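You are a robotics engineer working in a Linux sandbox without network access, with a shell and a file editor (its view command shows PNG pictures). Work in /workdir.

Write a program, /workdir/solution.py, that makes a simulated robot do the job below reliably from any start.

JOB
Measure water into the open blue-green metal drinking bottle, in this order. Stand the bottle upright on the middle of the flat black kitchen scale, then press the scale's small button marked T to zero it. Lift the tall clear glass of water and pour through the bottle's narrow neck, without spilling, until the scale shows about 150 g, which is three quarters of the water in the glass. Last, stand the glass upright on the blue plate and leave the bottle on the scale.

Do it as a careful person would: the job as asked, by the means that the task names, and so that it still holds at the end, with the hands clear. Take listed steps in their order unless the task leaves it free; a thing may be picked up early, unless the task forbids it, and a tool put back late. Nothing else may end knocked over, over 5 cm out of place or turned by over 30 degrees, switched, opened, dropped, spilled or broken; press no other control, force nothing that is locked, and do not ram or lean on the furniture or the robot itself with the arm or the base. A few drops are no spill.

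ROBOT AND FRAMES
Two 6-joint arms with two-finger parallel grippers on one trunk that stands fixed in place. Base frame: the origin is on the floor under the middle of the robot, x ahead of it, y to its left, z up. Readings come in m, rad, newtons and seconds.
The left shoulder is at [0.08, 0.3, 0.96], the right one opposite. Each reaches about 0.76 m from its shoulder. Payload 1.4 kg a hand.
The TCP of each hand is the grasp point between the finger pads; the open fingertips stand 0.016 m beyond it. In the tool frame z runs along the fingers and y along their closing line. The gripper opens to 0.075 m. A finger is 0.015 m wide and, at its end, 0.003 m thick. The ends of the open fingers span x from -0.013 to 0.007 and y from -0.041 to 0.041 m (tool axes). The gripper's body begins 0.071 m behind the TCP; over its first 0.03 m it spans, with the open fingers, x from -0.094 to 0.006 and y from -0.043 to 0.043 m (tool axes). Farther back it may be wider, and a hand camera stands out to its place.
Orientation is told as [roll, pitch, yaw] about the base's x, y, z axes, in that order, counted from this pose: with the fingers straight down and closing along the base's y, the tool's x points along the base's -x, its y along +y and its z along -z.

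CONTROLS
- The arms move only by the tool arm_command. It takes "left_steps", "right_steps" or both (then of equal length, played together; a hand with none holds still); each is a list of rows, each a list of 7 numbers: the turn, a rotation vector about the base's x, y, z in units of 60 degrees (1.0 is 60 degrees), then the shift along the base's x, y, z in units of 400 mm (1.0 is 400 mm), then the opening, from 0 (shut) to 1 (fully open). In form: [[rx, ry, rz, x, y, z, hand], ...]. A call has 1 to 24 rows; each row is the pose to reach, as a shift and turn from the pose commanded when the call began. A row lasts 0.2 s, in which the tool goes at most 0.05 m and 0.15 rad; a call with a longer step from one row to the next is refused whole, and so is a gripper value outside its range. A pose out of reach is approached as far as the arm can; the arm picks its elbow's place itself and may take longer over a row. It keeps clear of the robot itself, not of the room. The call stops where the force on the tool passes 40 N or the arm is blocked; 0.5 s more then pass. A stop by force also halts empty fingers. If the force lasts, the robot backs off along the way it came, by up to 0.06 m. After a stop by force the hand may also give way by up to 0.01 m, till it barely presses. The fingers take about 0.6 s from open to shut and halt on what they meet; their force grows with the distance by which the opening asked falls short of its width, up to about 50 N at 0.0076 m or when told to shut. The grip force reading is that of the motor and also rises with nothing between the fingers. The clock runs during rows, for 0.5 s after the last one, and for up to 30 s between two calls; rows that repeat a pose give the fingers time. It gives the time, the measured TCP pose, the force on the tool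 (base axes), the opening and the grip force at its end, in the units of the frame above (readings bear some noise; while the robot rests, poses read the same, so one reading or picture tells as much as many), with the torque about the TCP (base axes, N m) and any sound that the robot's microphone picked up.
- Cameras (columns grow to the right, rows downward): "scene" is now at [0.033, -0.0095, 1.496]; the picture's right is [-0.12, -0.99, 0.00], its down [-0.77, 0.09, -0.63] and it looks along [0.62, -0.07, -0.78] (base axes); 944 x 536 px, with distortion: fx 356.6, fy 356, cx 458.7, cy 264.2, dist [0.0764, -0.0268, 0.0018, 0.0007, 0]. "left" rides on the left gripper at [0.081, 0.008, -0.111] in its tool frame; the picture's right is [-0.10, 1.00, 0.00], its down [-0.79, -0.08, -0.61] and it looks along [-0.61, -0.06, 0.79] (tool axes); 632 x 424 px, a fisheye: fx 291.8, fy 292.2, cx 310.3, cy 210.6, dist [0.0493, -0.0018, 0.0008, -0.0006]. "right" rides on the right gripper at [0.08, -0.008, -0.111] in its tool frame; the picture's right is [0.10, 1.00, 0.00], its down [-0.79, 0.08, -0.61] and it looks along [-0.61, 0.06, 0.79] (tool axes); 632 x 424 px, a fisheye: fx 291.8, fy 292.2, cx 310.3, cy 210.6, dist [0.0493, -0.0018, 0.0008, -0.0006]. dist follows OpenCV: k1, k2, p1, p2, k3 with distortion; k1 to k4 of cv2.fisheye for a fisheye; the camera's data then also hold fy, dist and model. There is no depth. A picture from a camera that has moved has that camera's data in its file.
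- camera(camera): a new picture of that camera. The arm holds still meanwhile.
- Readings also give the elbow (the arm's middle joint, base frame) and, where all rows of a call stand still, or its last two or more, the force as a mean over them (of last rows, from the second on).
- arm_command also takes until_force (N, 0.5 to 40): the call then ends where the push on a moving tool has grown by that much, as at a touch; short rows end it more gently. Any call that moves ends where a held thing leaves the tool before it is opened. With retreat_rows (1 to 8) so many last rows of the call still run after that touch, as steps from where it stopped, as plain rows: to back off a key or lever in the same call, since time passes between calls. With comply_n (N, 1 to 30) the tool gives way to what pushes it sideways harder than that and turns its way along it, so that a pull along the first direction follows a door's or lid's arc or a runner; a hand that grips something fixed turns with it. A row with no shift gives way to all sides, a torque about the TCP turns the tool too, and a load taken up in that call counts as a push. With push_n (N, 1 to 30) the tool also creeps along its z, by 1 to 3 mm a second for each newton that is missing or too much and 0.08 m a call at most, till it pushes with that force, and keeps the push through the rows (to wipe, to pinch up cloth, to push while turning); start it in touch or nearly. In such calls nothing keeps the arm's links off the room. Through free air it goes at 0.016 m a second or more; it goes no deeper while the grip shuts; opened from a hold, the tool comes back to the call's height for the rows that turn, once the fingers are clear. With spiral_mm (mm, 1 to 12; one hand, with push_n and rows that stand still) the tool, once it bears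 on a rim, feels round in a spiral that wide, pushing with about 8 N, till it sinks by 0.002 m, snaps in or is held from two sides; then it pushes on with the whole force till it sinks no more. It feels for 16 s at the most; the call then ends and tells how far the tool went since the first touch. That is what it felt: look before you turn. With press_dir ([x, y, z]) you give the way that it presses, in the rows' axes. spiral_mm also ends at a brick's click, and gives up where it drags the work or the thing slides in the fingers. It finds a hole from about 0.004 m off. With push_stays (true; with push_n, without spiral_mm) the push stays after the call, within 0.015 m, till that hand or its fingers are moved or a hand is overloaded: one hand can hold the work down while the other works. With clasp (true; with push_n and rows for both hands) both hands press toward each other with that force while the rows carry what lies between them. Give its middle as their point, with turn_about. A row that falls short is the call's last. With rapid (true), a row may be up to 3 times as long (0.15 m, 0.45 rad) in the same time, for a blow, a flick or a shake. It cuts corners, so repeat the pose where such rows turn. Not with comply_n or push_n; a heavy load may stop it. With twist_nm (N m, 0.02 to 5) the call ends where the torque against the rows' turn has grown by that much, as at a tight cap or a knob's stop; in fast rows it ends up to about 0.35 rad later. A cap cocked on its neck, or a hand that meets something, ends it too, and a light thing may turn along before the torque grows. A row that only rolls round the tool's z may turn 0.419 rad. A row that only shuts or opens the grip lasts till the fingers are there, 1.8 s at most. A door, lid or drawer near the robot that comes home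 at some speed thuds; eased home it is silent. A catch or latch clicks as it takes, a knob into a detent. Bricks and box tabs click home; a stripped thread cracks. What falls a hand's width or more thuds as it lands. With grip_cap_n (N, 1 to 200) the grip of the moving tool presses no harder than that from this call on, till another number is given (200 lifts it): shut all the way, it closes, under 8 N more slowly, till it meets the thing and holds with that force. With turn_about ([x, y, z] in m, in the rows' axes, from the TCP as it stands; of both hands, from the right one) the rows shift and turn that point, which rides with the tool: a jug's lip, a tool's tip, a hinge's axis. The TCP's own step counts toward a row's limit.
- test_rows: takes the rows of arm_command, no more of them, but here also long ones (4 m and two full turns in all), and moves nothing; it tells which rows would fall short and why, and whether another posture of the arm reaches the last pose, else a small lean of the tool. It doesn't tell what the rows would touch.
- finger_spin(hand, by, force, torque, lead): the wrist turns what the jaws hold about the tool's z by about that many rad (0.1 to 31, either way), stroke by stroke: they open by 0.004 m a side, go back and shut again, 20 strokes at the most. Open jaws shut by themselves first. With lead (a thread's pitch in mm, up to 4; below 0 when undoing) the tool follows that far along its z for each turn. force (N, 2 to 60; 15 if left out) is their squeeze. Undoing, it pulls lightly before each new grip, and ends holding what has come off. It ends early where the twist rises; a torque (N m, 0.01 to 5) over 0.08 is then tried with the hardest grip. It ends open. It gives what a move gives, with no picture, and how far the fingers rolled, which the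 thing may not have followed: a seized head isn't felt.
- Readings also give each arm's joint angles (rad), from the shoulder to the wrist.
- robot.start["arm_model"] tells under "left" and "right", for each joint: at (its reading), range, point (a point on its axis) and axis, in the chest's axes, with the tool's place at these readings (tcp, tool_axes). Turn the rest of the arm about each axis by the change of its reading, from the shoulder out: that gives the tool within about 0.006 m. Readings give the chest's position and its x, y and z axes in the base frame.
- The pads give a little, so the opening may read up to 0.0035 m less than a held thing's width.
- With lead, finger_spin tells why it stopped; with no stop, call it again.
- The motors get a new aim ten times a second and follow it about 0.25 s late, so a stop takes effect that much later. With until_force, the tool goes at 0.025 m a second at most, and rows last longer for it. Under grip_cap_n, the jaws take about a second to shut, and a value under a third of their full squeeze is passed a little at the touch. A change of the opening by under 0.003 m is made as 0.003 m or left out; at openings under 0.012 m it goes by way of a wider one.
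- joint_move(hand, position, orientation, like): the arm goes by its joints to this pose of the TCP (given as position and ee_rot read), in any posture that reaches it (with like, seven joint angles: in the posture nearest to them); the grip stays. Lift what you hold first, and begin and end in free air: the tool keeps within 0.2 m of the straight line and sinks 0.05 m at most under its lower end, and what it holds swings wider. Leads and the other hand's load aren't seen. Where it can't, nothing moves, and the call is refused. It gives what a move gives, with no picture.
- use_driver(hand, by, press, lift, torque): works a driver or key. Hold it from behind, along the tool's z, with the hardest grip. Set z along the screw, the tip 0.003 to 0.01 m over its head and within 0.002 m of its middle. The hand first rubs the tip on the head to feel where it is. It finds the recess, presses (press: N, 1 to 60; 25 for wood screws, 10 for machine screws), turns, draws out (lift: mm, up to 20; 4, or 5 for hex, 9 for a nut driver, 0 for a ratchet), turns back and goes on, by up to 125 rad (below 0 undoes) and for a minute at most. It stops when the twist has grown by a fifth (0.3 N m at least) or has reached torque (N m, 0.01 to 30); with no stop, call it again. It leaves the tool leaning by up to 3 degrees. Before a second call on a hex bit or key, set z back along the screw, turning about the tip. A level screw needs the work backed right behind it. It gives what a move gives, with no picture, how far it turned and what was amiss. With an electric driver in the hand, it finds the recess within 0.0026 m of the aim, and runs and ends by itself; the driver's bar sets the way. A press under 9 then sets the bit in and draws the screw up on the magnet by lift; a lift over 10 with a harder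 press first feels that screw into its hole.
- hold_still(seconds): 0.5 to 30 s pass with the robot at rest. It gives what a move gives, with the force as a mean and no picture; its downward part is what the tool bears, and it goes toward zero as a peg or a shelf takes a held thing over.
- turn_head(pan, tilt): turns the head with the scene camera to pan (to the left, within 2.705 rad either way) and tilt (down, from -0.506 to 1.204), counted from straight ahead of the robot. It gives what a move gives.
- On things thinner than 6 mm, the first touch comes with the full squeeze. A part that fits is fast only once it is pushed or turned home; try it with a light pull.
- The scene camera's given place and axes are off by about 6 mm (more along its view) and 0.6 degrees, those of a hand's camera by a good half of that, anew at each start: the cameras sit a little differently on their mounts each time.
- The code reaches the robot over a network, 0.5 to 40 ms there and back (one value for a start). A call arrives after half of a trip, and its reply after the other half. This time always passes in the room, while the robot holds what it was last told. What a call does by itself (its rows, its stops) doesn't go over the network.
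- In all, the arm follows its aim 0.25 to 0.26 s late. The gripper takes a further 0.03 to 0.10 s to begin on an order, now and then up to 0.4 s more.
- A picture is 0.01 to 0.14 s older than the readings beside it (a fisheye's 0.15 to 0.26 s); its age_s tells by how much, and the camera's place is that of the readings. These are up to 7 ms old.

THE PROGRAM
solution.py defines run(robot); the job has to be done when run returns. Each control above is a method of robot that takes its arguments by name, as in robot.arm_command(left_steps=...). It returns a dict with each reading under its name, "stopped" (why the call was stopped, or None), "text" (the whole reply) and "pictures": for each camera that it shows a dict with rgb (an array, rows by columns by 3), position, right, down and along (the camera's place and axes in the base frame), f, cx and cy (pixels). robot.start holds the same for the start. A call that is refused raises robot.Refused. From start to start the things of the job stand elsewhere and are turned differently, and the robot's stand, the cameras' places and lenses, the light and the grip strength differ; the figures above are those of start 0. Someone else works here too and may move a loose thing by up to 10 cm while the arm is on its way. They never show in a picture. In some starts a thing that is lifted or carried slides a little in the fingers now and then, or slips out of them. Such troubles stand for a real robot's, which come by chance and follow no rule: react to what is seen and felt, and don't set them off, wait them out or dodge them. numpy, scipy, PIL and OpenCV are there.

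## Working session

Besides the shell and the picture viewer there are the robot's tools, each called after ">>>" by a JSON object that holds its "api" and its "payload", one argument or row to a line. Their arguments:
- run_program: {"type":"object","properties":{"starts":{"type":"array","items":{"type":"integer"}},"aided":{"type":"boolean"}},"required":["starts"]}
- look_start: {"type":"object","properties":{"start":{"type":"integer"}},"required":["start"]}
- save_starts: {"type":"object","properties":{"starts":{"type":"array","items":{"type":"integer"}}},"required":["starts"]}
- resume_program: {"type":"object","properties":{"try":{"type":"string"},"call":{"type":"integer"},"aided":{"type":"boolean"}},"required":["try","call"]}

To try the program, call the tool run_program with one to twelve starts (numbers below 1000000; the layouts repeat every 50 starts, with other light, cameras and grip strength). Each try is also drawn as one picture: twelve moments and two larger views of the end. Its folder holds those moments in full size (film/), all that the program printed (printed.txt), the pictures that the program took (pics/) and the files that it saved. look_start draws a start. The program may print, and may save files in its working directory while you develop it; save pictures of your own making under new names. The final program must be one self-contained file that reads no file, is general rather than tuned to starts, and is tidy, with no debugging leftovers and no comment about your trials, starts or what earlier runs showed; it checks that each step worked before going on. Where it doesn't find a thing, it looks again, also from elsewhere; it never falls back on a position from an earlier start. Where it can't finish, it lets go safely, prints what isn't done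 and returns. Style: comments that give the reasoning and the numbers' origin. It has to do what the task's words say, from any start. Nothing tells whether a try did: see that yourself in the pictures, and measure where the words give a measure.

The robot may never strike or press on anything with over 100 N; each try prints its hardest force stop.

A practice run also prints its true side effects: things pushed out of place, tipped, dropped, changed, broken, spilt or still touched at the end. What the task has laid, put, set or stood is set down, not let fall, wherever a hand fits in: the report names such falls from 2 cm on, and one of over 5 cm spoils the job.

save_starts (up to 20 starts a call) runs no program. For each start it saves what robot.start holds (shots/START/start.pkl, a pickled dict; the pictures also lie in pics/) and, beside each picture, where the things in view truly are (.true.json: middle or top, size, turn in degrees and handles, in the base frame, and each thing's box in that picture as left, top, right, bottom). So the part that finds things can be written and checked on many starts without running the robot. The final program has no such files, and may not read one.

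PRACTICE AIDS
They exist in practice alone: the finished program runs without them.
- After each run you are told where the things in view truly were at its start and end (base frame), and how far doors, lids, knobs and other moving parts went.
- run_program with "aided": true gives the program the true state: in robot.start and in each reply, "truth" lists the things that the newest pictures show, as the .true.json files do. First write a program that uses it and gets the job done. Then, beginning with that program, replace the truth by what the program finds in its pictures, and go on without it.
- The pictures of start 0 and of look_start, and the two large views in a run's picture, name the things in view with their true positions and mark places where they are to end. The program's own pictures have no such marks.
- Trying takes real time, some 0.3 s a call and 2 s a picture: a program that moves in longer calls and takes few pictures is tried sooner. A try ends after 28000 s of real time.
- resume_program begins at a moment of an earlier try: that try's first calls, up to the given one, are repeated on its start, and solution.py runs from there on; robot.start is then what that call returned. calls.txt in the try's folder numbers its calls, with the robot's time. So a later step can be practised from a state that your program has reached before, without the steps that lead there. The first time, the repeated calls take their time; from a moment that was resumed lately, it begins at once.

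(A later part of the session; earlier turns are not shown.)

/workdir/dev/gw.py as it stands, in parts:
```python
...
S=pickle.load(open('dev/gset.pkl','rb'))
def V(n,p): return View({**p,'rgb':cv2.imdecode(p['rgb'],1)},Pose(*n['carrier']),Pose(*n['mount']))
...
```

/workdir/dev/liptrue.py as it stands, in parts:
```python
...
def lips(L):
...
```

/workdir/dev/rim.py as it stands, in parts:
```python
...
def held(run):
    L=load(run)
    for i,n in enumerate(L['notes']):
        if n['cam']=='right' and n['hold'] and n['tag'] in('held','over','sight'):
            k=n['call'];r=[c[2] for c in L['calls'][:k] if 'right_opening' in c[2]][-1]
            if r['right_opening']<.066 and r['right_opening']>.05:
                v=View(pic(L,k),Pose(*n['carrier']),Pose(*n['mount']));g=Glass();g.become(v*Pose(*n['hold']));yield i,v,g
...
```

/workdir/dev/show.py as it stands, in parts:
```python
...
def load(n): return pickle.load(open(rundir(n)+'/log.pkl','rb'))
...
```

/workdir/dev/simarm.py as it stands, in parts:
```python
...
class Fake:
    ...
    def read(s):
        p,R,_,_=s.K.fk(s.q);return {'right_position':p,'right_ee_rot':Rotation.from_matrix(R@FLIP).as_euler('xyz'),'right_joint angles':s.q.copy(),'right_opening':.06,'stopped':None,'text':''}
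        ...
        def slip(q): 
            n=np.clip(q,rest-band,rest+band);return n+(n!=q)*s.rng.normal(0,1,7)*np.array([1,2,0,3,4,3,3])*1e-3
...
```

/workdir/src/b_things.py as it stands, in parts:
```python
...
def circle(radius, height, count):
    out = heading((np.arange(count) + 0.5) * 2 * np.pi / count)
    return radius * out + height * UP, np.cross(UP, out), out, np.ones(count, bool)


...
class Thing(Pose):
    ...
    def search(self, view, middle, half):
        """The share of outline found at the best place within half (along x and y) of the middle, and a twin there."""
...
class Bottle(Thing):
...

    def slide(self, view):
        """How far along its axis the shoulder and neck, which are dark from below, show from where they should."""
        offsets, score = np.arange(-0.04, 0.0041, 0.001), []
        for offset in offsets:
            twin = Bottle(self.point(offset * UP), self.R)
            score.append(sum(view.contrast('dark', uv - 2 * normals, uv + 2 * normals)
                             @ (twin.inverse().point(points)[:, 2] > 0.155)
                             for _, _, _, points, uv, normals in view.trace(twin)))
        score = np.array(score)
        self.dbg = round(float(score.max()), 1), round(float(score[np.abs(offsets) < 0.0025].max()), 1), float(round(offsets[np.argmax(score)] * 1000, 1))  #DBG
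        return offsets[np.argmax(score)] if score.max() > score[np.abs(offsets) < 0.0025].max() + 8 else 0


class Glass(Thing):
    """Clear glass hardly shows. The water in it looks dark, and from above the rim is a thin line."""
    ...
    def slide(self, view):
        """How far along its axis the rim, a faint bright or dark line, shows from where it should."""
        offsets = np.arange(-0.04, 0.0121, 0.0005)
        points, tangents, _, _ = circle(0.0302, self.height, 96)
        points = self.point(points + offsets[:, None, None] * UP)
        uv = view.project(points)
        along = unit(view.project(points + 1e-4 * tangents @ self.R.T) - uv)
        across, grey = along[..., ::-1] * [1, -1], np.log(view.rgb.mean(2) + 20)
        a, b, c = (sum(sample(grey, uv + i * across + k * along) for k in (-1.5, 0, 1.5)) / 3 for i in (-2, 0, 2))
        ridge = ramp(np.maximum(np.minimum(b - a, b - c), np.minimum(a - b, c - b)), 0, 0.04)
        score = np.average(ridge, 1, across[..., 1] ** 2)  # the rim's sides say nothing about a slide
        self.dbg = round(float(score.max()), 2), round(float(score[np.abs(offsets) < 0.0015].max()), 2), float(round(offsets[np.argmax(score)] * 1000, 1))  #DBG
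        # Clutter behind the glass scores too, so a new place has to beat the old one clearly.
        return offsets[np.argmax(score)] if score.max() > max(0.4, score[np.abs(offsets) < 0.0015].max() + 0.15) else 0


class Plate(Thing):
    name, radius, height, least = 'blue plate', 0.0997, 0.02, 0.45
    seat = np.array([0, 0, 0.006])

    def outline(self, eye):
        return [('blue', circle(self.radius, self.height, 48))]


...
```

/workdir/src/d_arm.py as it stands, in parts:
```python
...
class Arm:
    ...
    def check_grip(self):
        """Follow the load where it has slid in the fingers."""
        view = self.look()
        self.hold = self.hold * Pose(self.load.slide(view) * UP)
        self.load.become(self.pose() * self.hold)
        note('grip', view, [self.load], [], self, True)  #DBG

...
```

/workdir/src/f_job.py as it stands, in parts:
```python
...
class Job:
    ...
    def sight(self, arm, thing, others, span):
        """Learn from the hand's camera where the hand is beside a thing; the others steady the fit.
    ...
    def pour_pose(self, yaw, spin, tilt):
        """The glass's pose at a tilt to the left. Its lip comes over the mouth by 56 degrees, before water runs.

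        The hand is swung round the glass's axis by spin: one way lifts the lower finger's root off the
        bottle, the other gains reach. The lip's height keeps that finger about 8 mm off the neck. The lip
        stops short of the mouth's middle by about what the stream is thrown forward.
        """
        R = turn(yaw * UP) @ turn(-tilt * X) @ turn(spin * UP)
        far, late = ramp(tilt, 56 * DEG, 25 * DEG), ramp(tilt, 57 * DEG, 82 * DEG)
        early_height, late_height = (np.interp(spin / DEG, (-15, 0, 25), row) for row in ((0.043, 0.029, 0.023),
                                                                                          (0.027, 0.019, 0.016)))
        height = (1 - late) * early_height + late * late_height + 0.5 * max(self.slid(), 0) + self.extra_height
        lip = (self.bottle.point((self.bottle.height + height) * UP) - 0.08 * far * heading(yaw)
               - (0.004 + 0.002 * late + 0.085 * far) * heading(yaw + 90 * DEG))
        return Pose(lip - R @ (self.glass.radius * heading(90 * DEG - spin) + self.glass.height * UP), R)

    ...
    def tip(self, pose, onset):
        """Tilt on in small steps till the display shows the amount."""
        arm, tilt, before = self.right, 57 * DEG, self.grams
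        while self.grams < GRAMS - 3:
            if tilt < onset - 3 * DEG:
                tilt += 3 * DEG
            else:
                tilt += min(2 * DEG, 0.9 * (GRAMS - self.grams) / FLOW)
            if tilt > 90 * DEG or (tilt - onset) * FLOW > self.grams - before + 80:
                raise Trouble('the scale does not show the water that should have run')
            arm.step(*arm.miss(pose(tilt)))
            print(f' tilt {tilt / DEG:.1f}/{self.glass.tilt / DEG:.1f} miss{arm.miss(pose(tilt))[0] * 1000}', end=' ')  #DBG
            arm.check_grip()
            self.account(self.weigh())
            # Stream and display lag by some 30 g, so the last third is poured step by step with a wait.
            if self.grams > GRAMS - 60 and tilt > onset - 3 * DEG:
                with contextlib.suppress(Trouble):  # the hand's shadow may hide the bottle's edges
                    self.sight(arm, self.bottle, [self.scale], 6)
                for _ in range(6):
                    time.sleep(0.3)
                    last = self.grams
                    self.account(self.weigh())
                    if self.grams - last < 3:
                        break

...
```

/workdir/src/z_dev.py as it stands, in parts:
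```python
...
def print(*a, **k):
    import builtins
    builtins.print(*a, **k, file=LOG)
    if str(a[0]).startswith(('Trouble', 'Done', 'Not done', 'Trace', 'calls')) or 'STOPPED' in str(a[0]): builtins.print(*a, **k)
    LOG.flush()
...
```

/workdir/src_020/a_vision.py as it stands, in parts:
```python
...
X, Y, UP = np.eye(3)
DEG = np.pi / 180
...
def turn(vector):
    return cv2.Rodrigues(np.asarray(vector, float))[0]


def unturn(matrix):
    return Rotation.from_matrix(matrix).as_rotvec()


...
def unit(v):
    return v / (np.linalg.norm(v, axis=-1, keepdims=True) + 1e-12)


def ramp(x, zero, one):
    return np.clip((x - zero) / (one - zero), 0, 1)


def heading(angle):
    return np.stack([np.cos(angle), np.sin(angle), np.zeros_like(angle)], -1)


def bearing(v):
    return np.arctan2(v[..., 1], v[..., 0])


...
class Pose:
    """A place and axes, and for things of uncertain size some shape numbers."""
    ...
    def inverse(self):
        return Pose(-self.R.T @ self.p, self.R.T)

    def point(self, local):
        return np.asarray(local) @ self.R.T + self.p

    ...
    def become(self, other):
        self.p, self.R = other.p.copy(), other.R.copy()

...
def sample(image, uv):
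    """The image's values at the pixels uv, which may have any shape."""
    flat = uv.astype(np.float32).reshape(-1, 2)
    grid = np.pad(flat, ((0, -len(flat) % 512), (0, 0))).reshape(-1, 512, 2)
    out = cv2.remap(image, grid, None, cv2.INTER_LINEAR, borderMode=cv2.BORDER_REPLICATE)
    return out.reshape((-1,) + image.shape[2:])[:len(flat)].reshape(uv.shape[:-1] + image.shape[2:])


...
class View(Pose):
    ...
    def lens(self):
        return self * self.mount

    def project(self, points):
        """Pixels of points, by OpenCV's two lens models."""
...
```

View /workdir/pics/m.png

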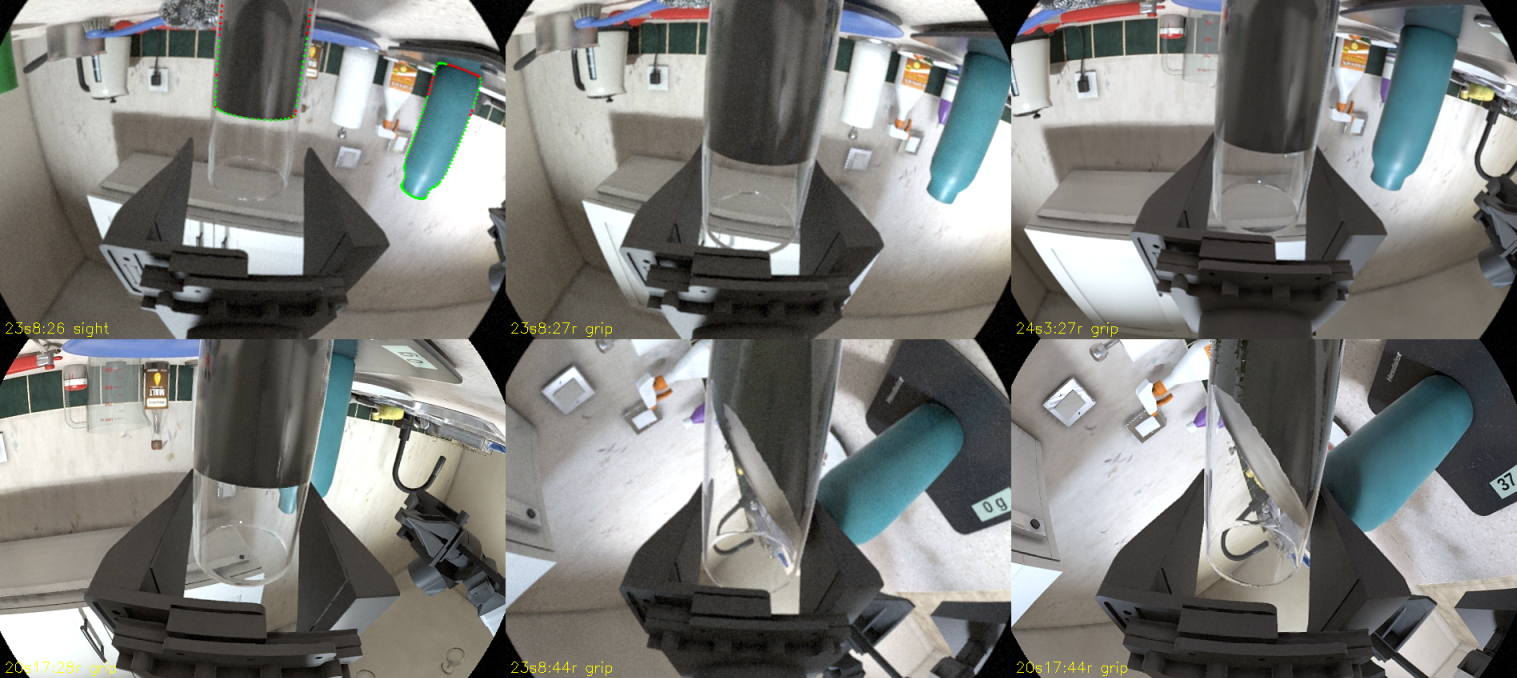

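```bash
cd /workdir; for r in 023_start0 023_start4 023_start8 023_start32 024_start1 024_start2 024_start3 024_start5 024_start7 024_start9 024_start10 024_start11; do python3 - $r <<'EOF'
import re,sys
o=[]
for l in open(f'runs/{sys.argv[1]}/notes.txt'):
    m=re.search(r'grip \[\] gl\[.*?\](?:t([\d.]+)/(\d+))? \(([\d.]+), ([\d.]+), (-?[\d.]+)\)',l)
    if m: o.append(f"{float(m[1] or 0):.0f}/{m[2] or 0}:{m[5]}")
print(sys.argv[1],' '.join(o[::2]))
EOF
done
```

```text
023_start0 0/1:-3.5 0/1:-2.0 1/1:-1.5 25/24:-2.5 45/45:-1.0 60/60:-0.5 65/65:-0.5 69/69:-0.5 73/73:-0.5 77/77:-0.5 81/81:0.0 56/56:0.0 30/30:-1.0 30/30:0.0 0/1:-4.5 0/1:0.0
023_start4 0/0:-1.5 2/3:-0.5 1/2:0.5 1/1:1.0 12/12:0.5 39/39:1.0 57/57:1.0 60/60:1.0 65/65:1.0 69/69:1.0 73/73:-1.0 77/77:1.0 81/81:-1.0 29/29:0.5 0/2:0.5 2/3:1.0 1/2:1.0
023_start8 0/0:-37.5 0/1:1.5 0/1:0.0 1/2:0.0 24/24:-0.5 45/45:-1.0 60/60:0.0 65/65:0.0 69/69:0.5 73/74:0.5 77/78:0.5 80/81:0.5 55/56:-1.0 5/6:3.5 1/3:0.0 0/3:3.0 1/2:0.5
023_start32 0/1:-6.5 2/1:0.5 1/1:3.0 12/13:1.5 39/40:1.0 57/58:0.5 57/58:0.5 57/57:0.5 57/57:0.5 57/57:0.5 57/57:0.5 63/63:0.5 67/67:0.5 71/71:1.0 75/75:0.5 79/80:1.0 82/82:1.0 29/30:-2.0 30/30:-2.0 5/5:-3.0 2/2:-0.5 0/0:-1.5
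024_start1 0/0:-5.5 1/1:-1.5 1/1:-1.0 13/13:0.5 37/37:0.0 56/57:0.0 62/63:-0.5 67/67:2.5 71/71:-0.5 75/75:-0.5 79/79:-0.5 81/81:-1.5 30/30:0.0 0/1:-0.5 1/1:0.5 0/1:0.0
024_start2 0/1:0.5 1/0:0.5 0/1:1.0 13/13:1.0 38/38:0.5 57/57:0.5 63/63:0.0 67/67:-1.5 71/72:0.5 75/75:-0.5 79/80:-0.5 81/81:-2.0 30/30:0.5 0/1:0.0 0/1:0.5 0/1:0.5
024_start3 0/0:-1.0 2/1:-1.5 0/1:-1.5 24/24:-2.0 44/45:-1.0 57/58:-1.0 56/57:-0.5 63/64:-1.0 67/68:2.0 71/72:-0.5 75/76:-0.5 79/79:-1.5 54/55:-3.5 5/6:-1.5 1/2:-1.0 2/1:-1.0 1/2:-0.5
024_start5 0/0:-3.5 0/0:-2.5 13/13:0.0 37/38:-0.5 57/58:0.0 63/64:0.0 67/68:-1.5 72/72:1.5 75/76:1.0 79/80:-1.5 81/82:-1.0 29/29:-1.5 2/5:0.0 0/4:0.0
024_start7 0/0:-4.0 0/1:-3.0 25/25:-3.5 45/45:-0.5 60/60:-3.0 65/65:0.0 69/69:0.0 73/73:0.0 77/77:0.0 81/81:0.0 56/55:0.0 29/29:-4.0 4/4:-1.0 0/4:0.0 0/4:0.5
024_start9 1/1:-6.0 1/1:3.0 1/0:0.0 25/25:0.0 45/45:0.0 60/61:-1.0 65/66:-2.0 69/69:-1.5 73/73:0.0 77/77:-1.5 81/81:-0.5 28/28:0.5 2/2:0.0 1/1:1.0 1/1:0.5
024_start10 0/0:-0.5 3/2:-0.5 0/1:-0.5 24/23:-0.5 44/45:-0.5 57/56:1.0 57/54:-1.0 63/60:5.5 67/64:0.0 71/68:5.5 75/72:5.0 79/76:-2.0 83/80:0.0 58/55:-1.0 30/28:0.0 0/7:5.5 2/7:-5.5 1/6:0.0 0/7:0.0
024_start11 0/0:-0.5 1/1:-0.5 0/1:-0.5 13/14:-0.5 39/40:-2.5 57/58:-2.0 63/64:-0.5 67/68:-2.5 71/72:-0.5 75/76:-0.5 79/80:-1.0 54/55:-0.5 3/4:-0.5 1/1:-0.5 1/2:-0.5 0/1:-0.5
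```

```bash
cd /workdir; cat > dev/gtrack.py <<'EOF'
import sys;sys.path.insert(0,'/workdir/dev')
from gw import *
np.set_printoptions(precision=1,suppress=True,linewidth=200)
from concurrent.futures import ProcessPoolExecutor
def sides(g,view,k=0.12,gap=2.5,wq=.7,T=.03,r0=.0309,tp=.017,sd=.002,sl=2,soft=0):
    eye=g.inverse().point(view.lens.p);h=np.arange(.03,.145,.004)
    deep,lean,aside=np.meshgrid(np.arange(-.012,.0121,.001),np.arange(-15,16)*DEG,np.arange(-.001,.0011,.0005),indexing='ij')
    img=np.log(view.rgb+20);score=0
    f=(lambda x:x/(x+k)) if soft else (lambda x:ramp(x,0,k))
    for s in(-1,1):
        out=heading(bearing(eye)+s*np.arccos(.031/np.hypot(*eye[:2])))
        P=(deep[...,None]+lean[...,None]*(h-.106))[...,None]*X+aside[...,None,None]*Y+(r0+tp*(h-.106))[:,None]*out+h[:,None]*UP
        uv=view.project(g.point(P));n=unit(view.project(g.point(.032*out+.1*UP))-view.project(g.point(.031*out+.1*UP)))
        a,b,c,d=(sample(img,uv+o*n) for o in(-1,1,gap-1,gap+1))
        score=score+(f(np.abs(a-b).mean(-1))-wq*f(np.abs(c-d).mean(-1))).mean(-1)/2
    w=np.exp((score-score.max())/T)/(1+(deep/sd)**2+(lean/DEG/sl)**2)**2
    return np.average(deep,weights=w),np.average(lean,weights=w),score.max()
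STREAM={'23s8':-3,'24s1':-.3,'23s4':1.8,'24s7':10.4,'23s32':6,'24s10':-.6,'24s9':2.2,'24s3':2.7,'24s11':4.1,'24s5':6.2,'24s2':2.1,'23s0':4.4,'20s17':11}
def track(args):
    a,kw=args;C=Pose();o=[]
    for i,n,p,t in S[a]:
        g=Pose(*n['things'][0][1:3]);d,l,sc=sides(g*C,V(n,p),**kw)
        R=turn(l*Y);C=C*Pose(d*X+.106*UP-R@(.106*UP),R)
        o.append((g.tilt/DEG,C.point(.106*UP)[0]*1000,unturn(C.R)[1]/DEG,C.point(.15*UP)[0]*1000,sc))
    return np.array(o)
def run(kw,show=False):
    with ProcessPoolExecutor(8) as ex: R=list(ex.map(track,[(a,kw) for a in STREAM]))
    res=[];jit=[];l0=[]
    for a,o in zip(STREAM,R):
        m=o[:,0]>65;res.append(STREAM[a]-.75*o[m,3].mean());jit.append(np.diff(o[:,3]).std());l0.append(o[1:5,2].mean())
        if show: print(a.ljust(6),' '.join(f'{t:.0f}:{d:.0f},{l:.0f}' for t,d,l,_,_ in o[::max(1,len(o)//15)]),f'{o[:,4].min():.2f}')
    print(kw,'res',np.array(res),f'mean {np.mean(res):.1f} sd {np.std(res):.2f} jitter {np.mean(jit):.2f} lean0 {np.mean(l0):.1f}+-{np.std(l0):.1f}',flush=True)
if __name__=='__main__':
    cv2.setNumThreads(1)
    run({},True)
    for kw in(dict(k=.25),dict(k=.1,soft=1,T=.02),dict(k=.2,soft=1,T=.02),dict(k=.1,soft=1,T=.02,wq=.4),dict(k=.1,soft=1,T=.02,gap=3.5),dict(T=.06)): run(kw)
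EOF
nproc; time python3 dev/gtrack.py
```

```text
2
23s8   0:-3,0 0:-6,-1 0:-8,-0 1:-8,-1 24:-8,-1 45:-9,-1 60:-9,-2 65:-9,-2 69:-9,-2 73:-9,-3 77:-9,-3 80:-9,-3 55:-9,-2 5:-11,-1 1:-11,-2 0:-12,-3 1:-12,-4 0.55
24s1   0:-1,-2 1:-4,-2 1:-4,-0 13:-4,-0 37:-4,-1 57:-4,-1 62:-4,-2 67:-5,-3 71:-5,-4 75:-5,-3 79:-5,-3 81:-4,-3 30:-4,-1 0:-4,-0 1:-4,-2 1:-5,-1 0.54
23s4   0:-2,-0 2:-2,-2 1:-3,-2 1:-3,-1 12:-3,-1 39:-3,-2 57:-3,-3 60:-3,-3 65:-3,-3 69:-3,-3 73:-3,-3 77:-3,-3 81:-3,-3 29:-3,-3 0:-3,-2 2:-3,-3 1:-3,-2 0.51
24s7   0:0,-1 0:0,-1 0:0,-1 13:0,-1 25:1,-1 38:1,-0 45:1,1 57:1,1 60:1,2 63:0,2 65:0,3 67:-0,3 69:-0,3 71:-0,3 73:-0,3 75:-0,3 77:-0,2 79:-0,2 81:-0,3 82:-0,2 56:1,3 54:1,4 29:1,4 30:1,4 4:0,3 0:-0,3 0:-1,4 0:-1,4 0:-1,4 0.54
23s32  0:1,-1 2:2,-1 1:2,0 13:2,-0 39:2,-0 57:3,-0 57:3,-0 57:3,-0 57:3,-0 57:4,-0 57:3,-0 63:4,0 67:3,-1 71:3,-1 75:3,-1 79:3,-2 82:3,-3 29:3,-1 30:4,0 5:4,1 2:4,0 0:4,1 0.50
24s10  0:-1,1 3:-0,1 0:0,1 24:-0,1 44:-0,-0 57:1,-1 57:3,-4 63:3,-4 67:3,-5 71:3,-4 75:3,-4 79:3,-5 83:3,-6 58:2,-6 30:2,-5 0:1,-4 2:1,-6 1:0,-6 0:1,-8 0.51
24s9   1:-2,-1 1:-2,-1 1:-2,-0 1:-2,0 1:-1,-0 13:-1,-0 25:-2,-0 39:-2,-1 45:-2,-1 57:-2,-1 60:-2,-1 63:-1,-2 65:-1,-1 67:-2,-2 69:-2,-2 71:-2,-2 73:-2,-1 75:-2,-2 77:-2,-2 79:-2,-2 81:-2,-1 54:-2,-2 29:-2,-1 3:-1,-0 2:-1,-1 2:-1,-1 1:-2,-1 1:-2,-1 1:-2,-1 0.57
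24s3   0:0,-0 2:-1,0 0:-1,-0 24:-1,-0 44:-1,-1 57:-2,-1 57:-1,-1 63:-1,-1 67:-1,-1 71:-1,-1 75:-1,-1 79:-1,-1 54:-2,-2 5:-1,-1 1:-1,-1 2:-1,-1 1:-1,-1 0.56
24s11  0:-0,0 1:-1,0 0:-2,0 13:-2,-0 39:-1,-1 57:-2,-2 63:-2,-2 67:-2,-2 71:-2,-2 75:-2,-2 79:-2,-1 54:-2,-1 3:-1,-0 1:-1,-0 1:-1,0 0:-2,-1 0.53
24s5   1:0,-1 1:-1,-0 0:-1,-0 0:-0,-0 13:-0,-1 25:-0,-1 37:-1,-1 45:-1,-2 57:-0,-3 60:-0,-3 63:-1,-3 65:-1,-3 67:-0,-3 69:-0,-3 71:-0,-3 73:-0,-4 75:-0,-4 77:-0,-3 79:-1,-2 80:-1,-2 81:-1,-2 54:-1,-2 29:0,-5 3:1,-5 2:1,-7 1:0,-7 0:0,-6 0:0,-6 0.53
24s2   0:-1,-0 1:-3,-1 0:-3,0 13:-3,0 37:-3,-1 57:-3,-1 63:-3,-2 67:-3,-2 71:-3,-2 75:-3,-2 79:-3,-2 81:-3,-2 30:-3,-1 0:-2,-0 0:-2,-1 0:-3,-1 0.55
23s0   0:-0,-1 0:0,-2 1:-0,-3 25:-1,-2 45:-1,-2 60:-0,-1 65:-1,-2 69:-1,-1 73:-0,-1 77:-0,-1 81:-0,-1 56:-0,-1 30:-0,-3 30:-0,-3 0:-1,-2 0:-1,-1 0.53
20s17  2:2,0 2:4,0 12:4,1 45:4,-0 57:4,-0 57:4,-0 56:4,-0 57:4,-0 56:4,-0 57:4,-0 63:4,-1 69:4,-1 75:4,-1 81:4,-1 30:5,-0 0:4,1 1:5,0 0.52
{} res [ 5.   5.   5.6  9.   4.6 -0.1  4.4  4.4  6.6  8.3  5.6  5.5  8.2] mean 5.5 sd 2.22 jitter 0.48 lean0 -0.5+-0.8
{'k': 0.25} res [5.3 5.  5.6 8.8 4.9 3.6 4.9 6.3 7.4 8.6 6.3 5.3 8.2] mean 6.2 sd 1.56 jitter 0.54 lean0 -0.4+-0.7
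{'k': 0.1, 'soft': 1, 'T': 0.02} res [5.  4.8 5.5 8.9 4.2 4.7 4.8 6.  6.7 8.2 6.  5.  8.1] mean 6.0 sd 1.48 jitter 0.46 lean0 -0.4+-0.7
{'k': 0.2, 'soft': 1, 'T': 0.02} res [4.9 4.7 5.6 8.8 4.1 4.4 4.8 6.1 6.8 8.4 5.9 4.9 8.1] mean 6.0 sd 1.52 jitter 0.46 lean0 -0.4+-0.6
{'k': 0.1, 'soft': 1, 'T': 0.02, 'wq': 0.4} res [4.7 4.5 5.4 8.8 4.5 3.2 4.6 5.8 6.7 8.2 5.9 5.3 8.1] mean 5.8 sd 1.61 jitter 0.44 lean0 -0.5+-0.7
{'k': 0.1, 'soft': 1, 'T': 0.02, 'gap': 3.5} res [4.4 4.  5.2 8.6 4.2 4.9 4.4 5.4 6.2 7.5 5.4 4.9 8.1] mean 5.6 sd 1.45 jitter 0.44 lean0 -0.4+-0.7
{'T': 0.06} res [4.9 4.5 5.5 9.5 4.6 0.7 4.5 5.  6.8 8.1 5.5 5.6 8.3] mean 5.7 sd 2.11 jitter 0.29 lean0 -0.4+-0.6
real	2m14.693s
user	3m34.348s
sys	0m39.911s
```

```bash
cd /workdir; python3 - <<'EOF'
import re
s=open('src/b_things.py').read()
a=s.index('    def slide(self, view):\n        """How far along its axis the rim')
b=s.index('class Plate')
new='''    def slip(self, view):
        """Its true pose in its own frame, where it is held. Its weight slowly pivots it between the pads."""
        eye, heights = self.inverse().point(view.lens.p), np.arange(0.03, 0.145, 0.004) - self.grip_height
        deep, lean, aside = (a[..., None] for a in np.mgrid[-0.012:0.0121:0.001, -15:16, -0.001:0.0011:0.0005])
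        axis = np.stack(np.broadcast_arrays(deep + lean * DEG * heights, aside, heights + self.grip_height), -1)
        shade, score = np.log(view.rgb + 20), 0
        for side in (-1, 1):  # the wall tapers; its outside is the one step with calm beyond it
            out = heading(bearing(eye) + side * np.arccos(self.radius / np.hypot(*eye[:2])))
            uv = view.project(self.point(axis + (R0 + 0.017 * heights)[:, None] * out))
            across = unit(np.diff(view.project(self.point(self.grip_height * UP + [[0.03], [0.032]] * out)), axis=0))
            for offset, weight in ((0, 0.5), (3.5, -0.35)):
                step = np.abs(sample(shade, uv + (offset + 1) * across) - sample(shade, uv + (offset - 1) * across))
                score = score + weight * (step.mean(-1) / (step.mean(-1) + 0.1)).mean(-1, keepdims=True)
        # Small changes, of 2 mm or 2 degrees, are the likelier ones.
        belief = np.exp(score / 0.02) / (1 + (deep / 0.002) ** 2 + (lean / 2) ** 2) ** 2
        deep, lean = np.average(deep, weights=belief), np.average(lean, weights=belief)
        pivot = Pose(self.grip_height * UP + deep * X, turn(lean * DEG * Y)) * Pose(-self.grip_height * UP)
        slid = Glass((self * pivot).p, (self * pivot).R).slide(view)
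        self.dbg = round(float(deep * 1000), 1), round(float(lean), 1), *Glass.rim  #DBG
        return pivot * Pose(slid * UP)

'''
s=s[:a]+new+s[a:]
s=s.replace("        self.dbg = round(float(score.max()), 2), round(float(score[np.abs(offsets) < 0.0015].max()), 2)","        Glass.rim = round(float(score.max()), 2), round(float(score[np.abs(offsets) < 0.0015].max()), 2)")
s=s.replace("circle(0.0302, self.height, 96)","circle(RR, self.height, 96)")
open('src/b_things.py','w').write(s)
EOF
cat > dev/gtrack2.py <<'EOF'
import sys;sys.path.insert(0,'/workdir/dev')
from gw import *
import lib
np.set_printoptions(precision=1,suppress=True,linewidth=200)
from concurrent.futures import ProcessPoolExecutor
from gtrack import STREAM
from liptrue import lips
def track(args):
    a,kw=args;lib.__dict__.update(kw);C=Pose();o=[];L=load(a);O={x[0]:x for x in lips(L)}
    for i,n,p,t in S[a]:
        g0=Pose(*n['things'][0][1:3]);g=g0*C;G=Glass(g.p,g.R);C=C*G.slip(V(n,p));g=g0*C
        e=np.full(3,np.nan)
        if n['call'] in O and g0.tilt>.5:
            left=unit(g0.R[:,2]*[1,1,0]);F=np.array([np.cross(left,UP),left,UP]);e=O[n['call']][4]-O[n['call']][3]-1000*F@(g.point(.075*UP)-g0.point(.075*UP))
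        o.append((g0.tilt/DEG,C.point(.106*UP)[0]*1000,unturn(C.R)[1]/DEG,C.point(.15*UP)[0]*1000,C.p[2]*1000,*Glass.rim,*e))
    return np.array(o)
def run(kw,show=False):
    with ProcessPoolExecutor(2) as ex: R=list(ex.map(track,[(a,kw) for a in STREAM]))
    E=[];rim=[]
    for a,o in zip(STREAM,R):
        m=(o[:,0]>62)&(o[:,0]<76);E.append(o[m,8:].mean(0));rim.append([o[m,5].mean(),np.median(o[m,7]+o[m,4])])
        if show: print(a.ljust(6),' '.join(f'{x[0]:.0f}:{x[7]+x[4]:.0f}' for x in o[::max(1,len(o)//15)]),E[-1],np.array(rim[-1])*[10,1],'slid',o[-1,4].round(1))
    print(kw,'true-est',np.mean(E,0),np.std(E,0),'rim',np.mean(rim,0)*[10,1],np.std(rim,0)*[10,1],flush=True)
if __name__=='__main__':
    cv2.setNumThreads(1)
    run(dict(R0=.0316,RR=.0308),True)
    run(dict(R0=.0316,RR=.0315))
    run(dict(R0=.032,RR=.0315),True)
EOF
time python3 dev/gtrack2.py
```

```text
23s8   0:0 0:-3 0:-3 1:-2 24:-3 45:-8 60:-4 65:-4 69:-4 73:-4 77:-4 80:-10 55:-4 5:-5 1:-6 0:-7 1:-10 [4.2 3.8 1.8] [ 5.1 -4.4] slid -7.4
24s1   0:-8 1:-8 1:-2 13:-1 37:-1 57:-2 62:-3 67:-3 71:-3 75:-3 79:-4 81:-3 30:1 0:-1 1:-0 1:-1 [1.9 1.5 2.1] [ 4.9 -3.3] slid -1.0
23s4   0:-1 2:-1 1:1 1:1 12:0 39:0 57:-0 60:-1 65:-1 69:-1 73:-2 77:-1 81:-3 29:-0 0:0 2:0 1:1 [-0.3  1.7  2.6] [ 5.  -1.3] slid 0.0
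24s7   0:-0 0:-0 0:-1 13:-1 25:6 38:4 45:4 57:4 60:5 63:7 65:5 67:4 69:5 71:5 73:4 75:5 77:4 79:4 81:5 82:5 56:6 54:6 29:5 30:4 4:4 0:0 0:8 0:4 0:4 [ 0.9 -0.  -0.4] [7.8 4.6] slid 5.4
23s32  0:7 2:5 1:5 13:6 39:6 57:4 57:6 57:6 57:6 57:7 57:6 63:6 67:5 71:5 75:4 79:4 82:3 29:5 30:6 5:5 2:7 0:6 [-3.8 -2.1  1.1] [7. 5.] slid 5.5
24s10  0:1 3:4 0:3 24:1 44:1 57:2 57:1 63:2 67:1 71:0 75:-5 79:1 83:3 58:2 30:2 0:3 2:-3 1:-3 0:3 [ 0.5 -0.6  2.8] [5.1 1.2] slid 1.3
24s9   1:4 1:2 1:2 1:2 1:4 13:2 25:2 39:1 45:1 57:0 60:-3 63:-1 65:-1 67:-1 69:-1 71:-1 73:-0 75:-1 77:-2 79:-1 81:-0 54:1 29:4 3:2 2:2 2:2 1:2 1:2 1:2 [-2.3  1.3  3. ] [ 5.9 -0.8] slid 1.5
24s3   0:-6 2:0 0:0 24:1 44:-0 57:-0 57:-0 63:-1 67:-1 71:-2 75:-3 79:-7 54:-3 5:-0 1:1 2:0 1:1 [-0.  -1.5  3.1] [ 4.4 -1.8] slid 0.0
24s11  0:2 1:1 0:1 13:1 39:-1 57:-0 63:-0 67:-3 71:6 75:-2 79:-1 54:0 3:1 1:1 1:5 0:1 [0.7 3.1 1.6] [ 3.9 -1.9] slid 2.5
24s5   1:-1 1:-0 0:3 0:3 13:2 25:3 37:2 45:2 57:2 60:1 63:1 65:1 67:2 69:2 71:2 73:-0 75:1 77:1 79:0 80:2 81:1 54:2 29:1 3:-4 2:-0 1:-1 0:-1 0:-1 [0.2 1.3 1.4] [5.1 1.1] slid -1.0
24s2   0:-1 1:1 0:1 13:0 37:0 57:0 63:-1 67:-1 71:-1 75:-1 79:-2 81:-1 30:0 0:1 0:0 0:-0 [1.4 1.9 2.3] [ 4.7 -0.9] slid -0.0
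23s0   0:-1 0:-1 1:-1 25:1 45:1 60:2 65:1 69:1 73:2 77:2 81:2 56:3 30:2 30:2 0:-3 0:1 [0.3 0.8 0.1] [7.4 1. ] slid 2.0
20s17  2:5 2:3 12:7 45:6 57:5 57:5 56:5 57:7 56:8 57:7 63:8 69:8 75:8 81:8 30:8 0:3 1:6 [ 0.7 -1.8  1.8] [6.1 8. ] slid 5.5
{'R0': 0.0316, 'RR': 0.0308} true-est [0.3 0.7 1.8] [1.8 1.8 1. ] rim [5.6 0.5] [1.1 3.4]
{'R0': 0.0316, 'RR': 0.0315} true-est [0.3 1.3 2. ] [1.9 1.6 0.9] rim [ 4.7 -0. ] [0.5 3.2]
23s8   0:2 0:-1 0:-2 1:-1 24:-2 45:-3 60:-2 65:-3 69:-3 73:-3 77:-3 80:-2 55:-3 5:-5 1:-5 0:-6 1:-6 [3.  1.3 1.4] [ 5.  -2.9] slid -4.4
24s1   0:-6 1:-6 1:-1 13:0 37:-1 57:-1 62:-0 67:-3 71:-2 75:-2 79:-2 81:-1 30:2 0:1 1:2 1:0 [ 0.6 -0.6  2. ] [ 4.6 -1.8] slid 1.0
23s4   0:1 2:-14 1:3 1:2 12:2 39:0 57:1 60:1 65:1 69:1 73:-1 77:-1 81:-2 29:1 0:2 2:2 1:1 [-1.6  0.1  2.6] [4.8 0.7] slid 1.5
24s7   0:1 0:1 0:-1 13:0 25:8 38:4 45:6 57:6 60:7 63:7 65:7 67:6 69:6 71:6 73:6 75:6 77:5 79:5 81:6 82:6 56:7 54:8 29:6 30:6 4:5 0:4 0:6 0:6 0:6 [-0.7 -0.4 -0.9] [6.4 6.2] slid 5.9
23s32  0:9 2:6 1:7 13:7 39:7 57:6 57:7 57:8 57:8 57:8 57:8 63:8 67:7 71:6 75:6 79:6 82:6 29:6 30:7 5:9 2:8 0:8 [-5.4 -3.6  0.8] [6.6 6. ] slid 7.0
24s10  0:2 3:5 0:6 24:3 44:-0 57:3 57:3 63:3 67:1 71:2 75:1 79:1 83:-1 58:3 30:3 0:4 2:-2 1:-2 0:4 [-0.9 -1.4  3.3] [5. 2.] slid -1.1
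24s9   1:7 1:3 1:5 1:3 1:3 13:3 25:3 39:2 45:2 57:2 60:1 63:0 65:-0 67:-0 69:-0 71:1 73:1 75:1 77:-1 79:-0 81:1 54:2 29:2 3:3 2:3 2:3 1:2 1:2 1:2 [-3.6 -1.7  2.5] [5.3 0.1] slid 2.5
24s3   0:-5 2:1 0:2 24:1 44:2 57:1 57:1 63:0 67:-2 71:-0 75:-2 79:-6 54:-2 5:1 1:1 2:2 1:2 [-1.4 -1.7  3.7] [ 4.2 -0.3] slid 1.5
24s11  0:7 1:2 0:2 13:3 39:1 57:-0 63:1 67:-2 71:0 75:-2 79:1 54:2 3:5 1:2 1:4 0:2 [-0.5  3.8  2.4] [ 3.9 -0.9] slid 2.0
24s5   1:-1 1:0 0:6 0:4 13:4 25:3 37:3 45:3 57:2 60:3 63:2 65:2 67:3 69:3 71:3 73:2 75:2 77:3 79:2 80:3 81:2 54:3 29:2 3:-3 2:0 1:0 0:0 0:1 [-1.1 -0.2  1.2] [5.1 2.3] slid 0.5
24s2   0:0 1:2 0:4 13:2 37:3 57:1 63:-0 67:-1 71:0 75:-1 79:-1 81:-4 30:0 0:2 0:2 0:0 [ 0.1 -0.2  2.1] [ 4.7 -0.9] slid 2.5
23s0   0:-2 0:1 1:0 25:4 45:3 60:3 65:3 69:3 73:3 77:3 81:3 56:4 30:3 30:3 0:-1 0:2 [-1.1  0.4 -0.3] [6.3 2.5] slid 3.5
20s17  2:9 2:3 12:8 45:9 57:6 57:6 56:6 57:8 56:8 57:8 63:7 69:9 75:8 81:9 30:9 0:5 1:7 [-0.7 -1.4  2.6] [6.1 8. ] slid 7.0
{'R0': 0.032, 'RR': 0.0315} true-est [-1.  -0.4  1.8] [1.9 1.7 1.3] rim [5.2 1.6] [0.8 3.2]
real	1m5.875s
user	1m41.764s
sys	0m15.170s
```

```bash
cd /workdir; for r in 024_start7 024_start5 023_start0 024_start3; do echo $r; awk '/^ tilt/{f=1} f' runs/$r/notes.txt | grep -E 'sight|LOST|tilt' | cut -c1-150 | sed -E 's/miss.*grip \[\]//; s/\(.*//' | tail -12; done
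```

```text
024_start7
 tilt 69.0/68.9  gl[8.4 -3.8 -1.5]t68.9/69 
 tilt 71.0/71.4  gl[8.5 -3.1 -1. ]t71.4/71 
 tilt 73.0/73.1  gl[7.5 -1.7 -2.4]t73.1/73 
 tilt 75.0/74.7  gl[8. -2.6 -0.9]t74.7/75 
 tilt 77.0/77.3  gl[7.4 -2.9 -2. ]t77.3/77 
58 c165 sight [0.57,0.48] err[10.6 3.2 -10.4][0.6 1.6 -2.7] bo[8.2 2.9 0.5] gl[7.2 -3.9 -2.6]t77.2/77
 tilt 79.0/79.1  gl[7.6 -4.4 -1.9]t79.1/79 
66 c174 sight [0.45,0.5] err[10.7 2.3 -10.3][0.6 1.7 -3. ] bo[8.2 2.9 0.5] gl[7.3 -5.5 -1.8]t79.0/79
 tilt 81.0/80.8  gl[8.1 -6.8 -1.9]t80.8/81 
71 c180 LOST [0.44,0.52] err[10.8 2.2 -10.3][0.6 1.8 -3. ] bo[8.2 2.9 0.5] gl[8.1 -6.8 -1.9]t80.8/81
 tilt 82.4/82.2  gl[7.9 -5.9 -2.2]t82.2/82 
76 c186 sight [0.47,0.55] err[11.1 2.9 -10.1][0.6 1.8 -2.9] bo[8.2 2.9 0.5] gl[8. -5.3 -2. ]t82.2/82
024_start5
 tilt 69.0/68.9  gl[7.6 -5. 0.1]t68.9/70 
 tilt 71.0/71.5  gl[7.5 -3.4 0.1]t71.5/72 
 tilt 73.0/72.9  gl[7.2 -4.1 0.3]t72.9/74 
 tilt 75.0/74.7  gl[7.8 -3.6 0.1]t74.7/76 
 tilt 77.0/77.3  gl[7.5 -4.2 0.2]t77.3/78 
61 c174 sight [0.58,0.79] err[14.3 -3.7 -13. ][-0.1 2.1 -2.7] bo[10. 1.4 0.5] gl[9.4 -7.4 -0.9]t77.4/78
 tilt 79.0/79.2  gl[9. -7. -1.1]t79.2/80 
68 c182 sight [0.64,0.79] err[14.3 -4.1 -12.6][-0.1 2.2 -2.7] bo[10. 1.4 0.5] gl[9. -7.3 -0.7]t79.1/80
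 tilt 80.5/80.2  gl[8.8 -7.3 -1.6]t80.2/81 
73 c188 sight [0.82,0.78] err[13.4 -1.7 -12. ][-0. 2.1 -2.6] bo[10. 1.4 0.5] gl[7.9 -4.9 -1. ]t80.2/81
 tilt 80.8/80.9  gl[9.7 -7.5 -0.3]t80.9/82 
79 c195 sight [0.82,0.8] err[11.9 1. -12.5][0. 2.2 -2.6] bo[10. 1.4 0.5] gl[8.2 -4.8 -1.8]t80.8/82
023_start0
 tilt 69.0/69.1  gl[-3.9 2. -0.3]t69.1/69 
 tilt 71.0/70.8  gl[-4.4 2.4 -0.3]t70.8/71 
 tilt 73.0/73.2  gl[-4.3 1.6 -0.4]t73.2/73 
 tilt 75.0/74.7  gl[-4.2 2.3 -1.5]t74.7/75 
 tilt 77.0/77.4  gl[-4.6 1.4 -0.8]t77.4/77 
60 c167 sight [0.7,0.5] err[ 7.5 5.9 -20.1][1. 2.9 0. ] bo[-2.1 5.9 0.5] gl[-4.9 1.4 -1.7]t77.3/77
 tilt 79.0/79.1  gl[-5.1 2.2 -3.1]t79.1/79 
68 c176 sight [0.51,0.52] err[ 8. 4.6 -20. ][1.3 2.8 -0.6] bo[-2.1 5.9 0.5] gl[-5.2 0.8 -3.2]t78.9/79
 tilt 80.8/80.6  gl[-4.5 -1.7 -2.6]t80.6/81 
73 c182 LOST [0.39,0.53] err[ 8.2 4.6 -20.1][1.3 2.9 -0.6] bo[-2.1 5.9 0.5] gl[-4.5 -1.7 -2.6]t80.6/81
 tilt 81.4/81.5  gl[-3.5 -2.6 -0.4]t81.5/82 
78 c188 LOST [0.33,0.56] err[ 8.1 4.5 -20.1][1.3 2.9 -0.6] bo[-2.1 5.9 0.5] gl[-3.5 -2.6 -0.4]t81.5/82
024_start3
 tilt 65.0/64.6  gl[-1.3 4.3 -0.6]t64.6/65 
 tilt 67.0/67.1  gl[-1.5 3.4 -0.6]t67.1/68 
 tilt 69.0/69.0  gl[-1.4 3.9 -1. ]t69.0/69 
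 tilt 71.0/71.1  gl[-1.3 4.2 -1.3]t71.1/72 
 tilt 73.0/72.9  gl[-2.4 3.6 -1.2]t72.9/73 
 tilt 75.0/75.3  gl[-2.2 3.4 -1.6]t75.3/76 
 tilt 77.0/77.0  gl[-2. 3.2 -1.4]t77.0/78 
64 c180 sight [0.62,0.87] err[-7.4 3.5 11.4][2.2 -3.4 -0. ] bo[2.1 4.5 0.5] gl[-1.9 0.4 0.1]t77.1/78
 tilt 79.0/79.0  gl[-2.1 0.8 -0.1]t79.0/79 
69 c186 sight [0.69,0.88] err[-7.7 2.7 12.2][2.4 -3.5 -0.4] bo[2.1 4.5 0.5] gl[-2.4 -0. 0.5]t79.0/79
 tilt 80.6/80.5  gl[-2.2 -0.9 0.9]t80.5/81 
74 c192 sight [0.76,0.88] err[-7.8 2.6 12.1][2.4 -3.4 -0.7] bo[2.1 4.5 0.5] gl[-2.4 -1. 0.8]t80.5/81
```

```bash
cd /workdir; python3 - <<'EOF'
s=open('src/b_things.py').read()
a=s.index('    def slip(self, view):')
b=s.index('class Plate')
new='''    def slip(self, view):
        """How it has moved between the fingers, as a pose in its own frame."""
        pivot = self.pivot(view)
        twin = Glass()
        twin.become(self * pivot)
        return pivot * Pose(twin.slide(view) * UP)

    def pivot(self, view):
        """Its weight slowly turns it about the pads. The width of its walls in the picture tells how far off each part is."""
        eye, heights = self.inverse().point(view.lens.p), np.arange(0.03, 0.145, 0.004) - self.grip_height
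        deep, lean, aside = (each[..., None] for each in np.mgrid[-0.012:0.0121:0.001, -15:16, -0.001:0.0011:0.0005])
        axis = np.stack(np.broadcast_arrays(deep + lean * DEG * heights, aside, heights + self.grip_height), -1)
        shade, score = np.log(view.rgb + 20), 0
        for side in (-1, 1):
            out = heading(bearing(eye) + side * np.arccos(self.radius / np.hypot(*eye[:2])))
            uv = view.project(self.point(axis + (0.0316 + 0.017 * heights)[:, None] * out))  # the wall tapers
            across = unit(np.diff(view.project(self.point(self.grip_height * UP + [[0.03], [0.032]] * out)), axis=0))
            for offset, weight in ((0, 0.5), (3.5, -0.35)):  # of its many lines, the outermost has calm beyond it
                step = np.abs(sample(shade, uv + (offset + 1) * across) - sample(shade, uv + (offset - 1) * across))
                score = score + weight * (step.mean(-1) / (step.mean(-1) + 0.1)).mean(-1, keepdims=True)
        belief = np.exp(score / 0.02) / (1 + (deep / 0.002) ** 2 + (lean / 2) ** 2) ** 2  # small changes are likelier
        deep, lean = np.average(deep, weights=belief), np.average(lean, weights=belief)
        return Pose(self.grip_height * UP + deep * X, turn(lean * DEG * Y)) * Pose(-self.grip_height * UP)

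    def slide(self, view):
        """How far along its axis the rim, a faint bright or dark line, shows from where it should."""
        offsets = np.arange(-0.04, 0.0121, 0.0005)
        points, tangents, _, _ = circle(0.0308, self.height, 96)
        points = self.point(points + offsets[:, None, None] * UP)
        uv = view.project(points)
        along = unit(view.project(points + 1e-4 * tangents @ self.R.T) - uv)
        across, grey = along[..., ::-1] * [1, -1], np.log(view.rgb.mean(2) + 20)
        a, b, c = (sum(sample(grey, uv + i * across + k * along) for k in (-1.5, 0, 1.5)) / 3 for i in (-2, 0, 2))
        ridge = ramp(np.maximum(np.minimum(b - a, b - c), np.minimum(a - b, c - b)), 0, 0.04)
        score = np.average(ridge, 1, across[..., 1] ** 2)  # the rim's sides say nothing about a slide
        Glass.dbg = round(float(score.max()), 2), round(float(score[np.abs(offsets) < 0.0015].max()), 2), float(round(offsets[np.argmax(score)] * 1000, 1))  #DBG
        # Clutter behind the glass scores too, so a new place has to beat the old one clearly.
        return offsets[np.argmax(score)] if score.max() > max(0.4, score[np.abs(offsets) < 0.0015].max() + 0.15) else 0


'''
s=s[:a]+new+s[b:]
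s=s.replace('''    def slide(self, view):
        """How far along its axis the shoulder and neck, which are dark from below, show from where they should."""''','''    def slip(self, view):
        """How it has slid between the fingers, told by its shoulder and neck, which are dark from below."""''')
s=s.replace("        return offsets[np.argmax(score)] if score.max() > score[np.abs(offsets) < 0.0025].max() + 8 else 0","        return Pose(offsets[np.argmax(score)] * UP * (score.max() > score[np.abs(offsets) < 0.0025].max() + 8))")
open('src/b_things.py','w').write(s)
s=open('src/d_arm.py').read()
s=s.replace("self.hold = self.hold * Pose(self.load.slide(view) * UP)","self.hold = self.hold * self.load.slip(view)")
open('src/d_arm.py','w').write(s)
s=open('src/f_job.py').read()
s=s.replace('''                with contextlib.suppress(Trouble):  # the hand's shadow may hide the bottle's edges
                    self.sight(arm, self.bottle, [self.scale], 6)
''','')
s=s.replace("- (0.004 + 0.002 * late + 0.085 * far) * heading(yaw + 90 * DEG))","- (0.001 + 0.002 * late + 0.17 * height + 0.085 * far) * heading(yaw + 90 * DEG))")
open('src/f_job.py','w').write(s)
s=open('src/z_dev.py').read()
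s=s.replace('''    if tag == 'grip': o += f' {getattr(things[-1], "dbg", "")}\'''','''    if tag == 'grip': o += f' {getattr(type(things[-1]), "dbg", "") or getattr(things[-1], "dbg", "")} h{arm.hold.point(arm.load.grip_height * UP)[::2] * 1000}p{np.arctan2(arm.hold.R[2, 2], -arm.hold.R[0, 2]) / DEG:.0f}\'''')
open('src/z_dev.py','w').write(s)
EOF
grep -n "tag == 'grip'" src/z_dev.py; python3 build.py
```

```text
42:    if tag == 'grip': o += f' {getattr(type(things[-1]), "dbg", "") or getattr(things[-1], "dbg", "")} h{arm.hold.point(arm.load.grip_height * UP)[::2] * 1000}p{np.arctan2(arm.hold.R[2, 2], -arm.hold.R[0, 2]) / DEG:.0f}'
1267 lines
```

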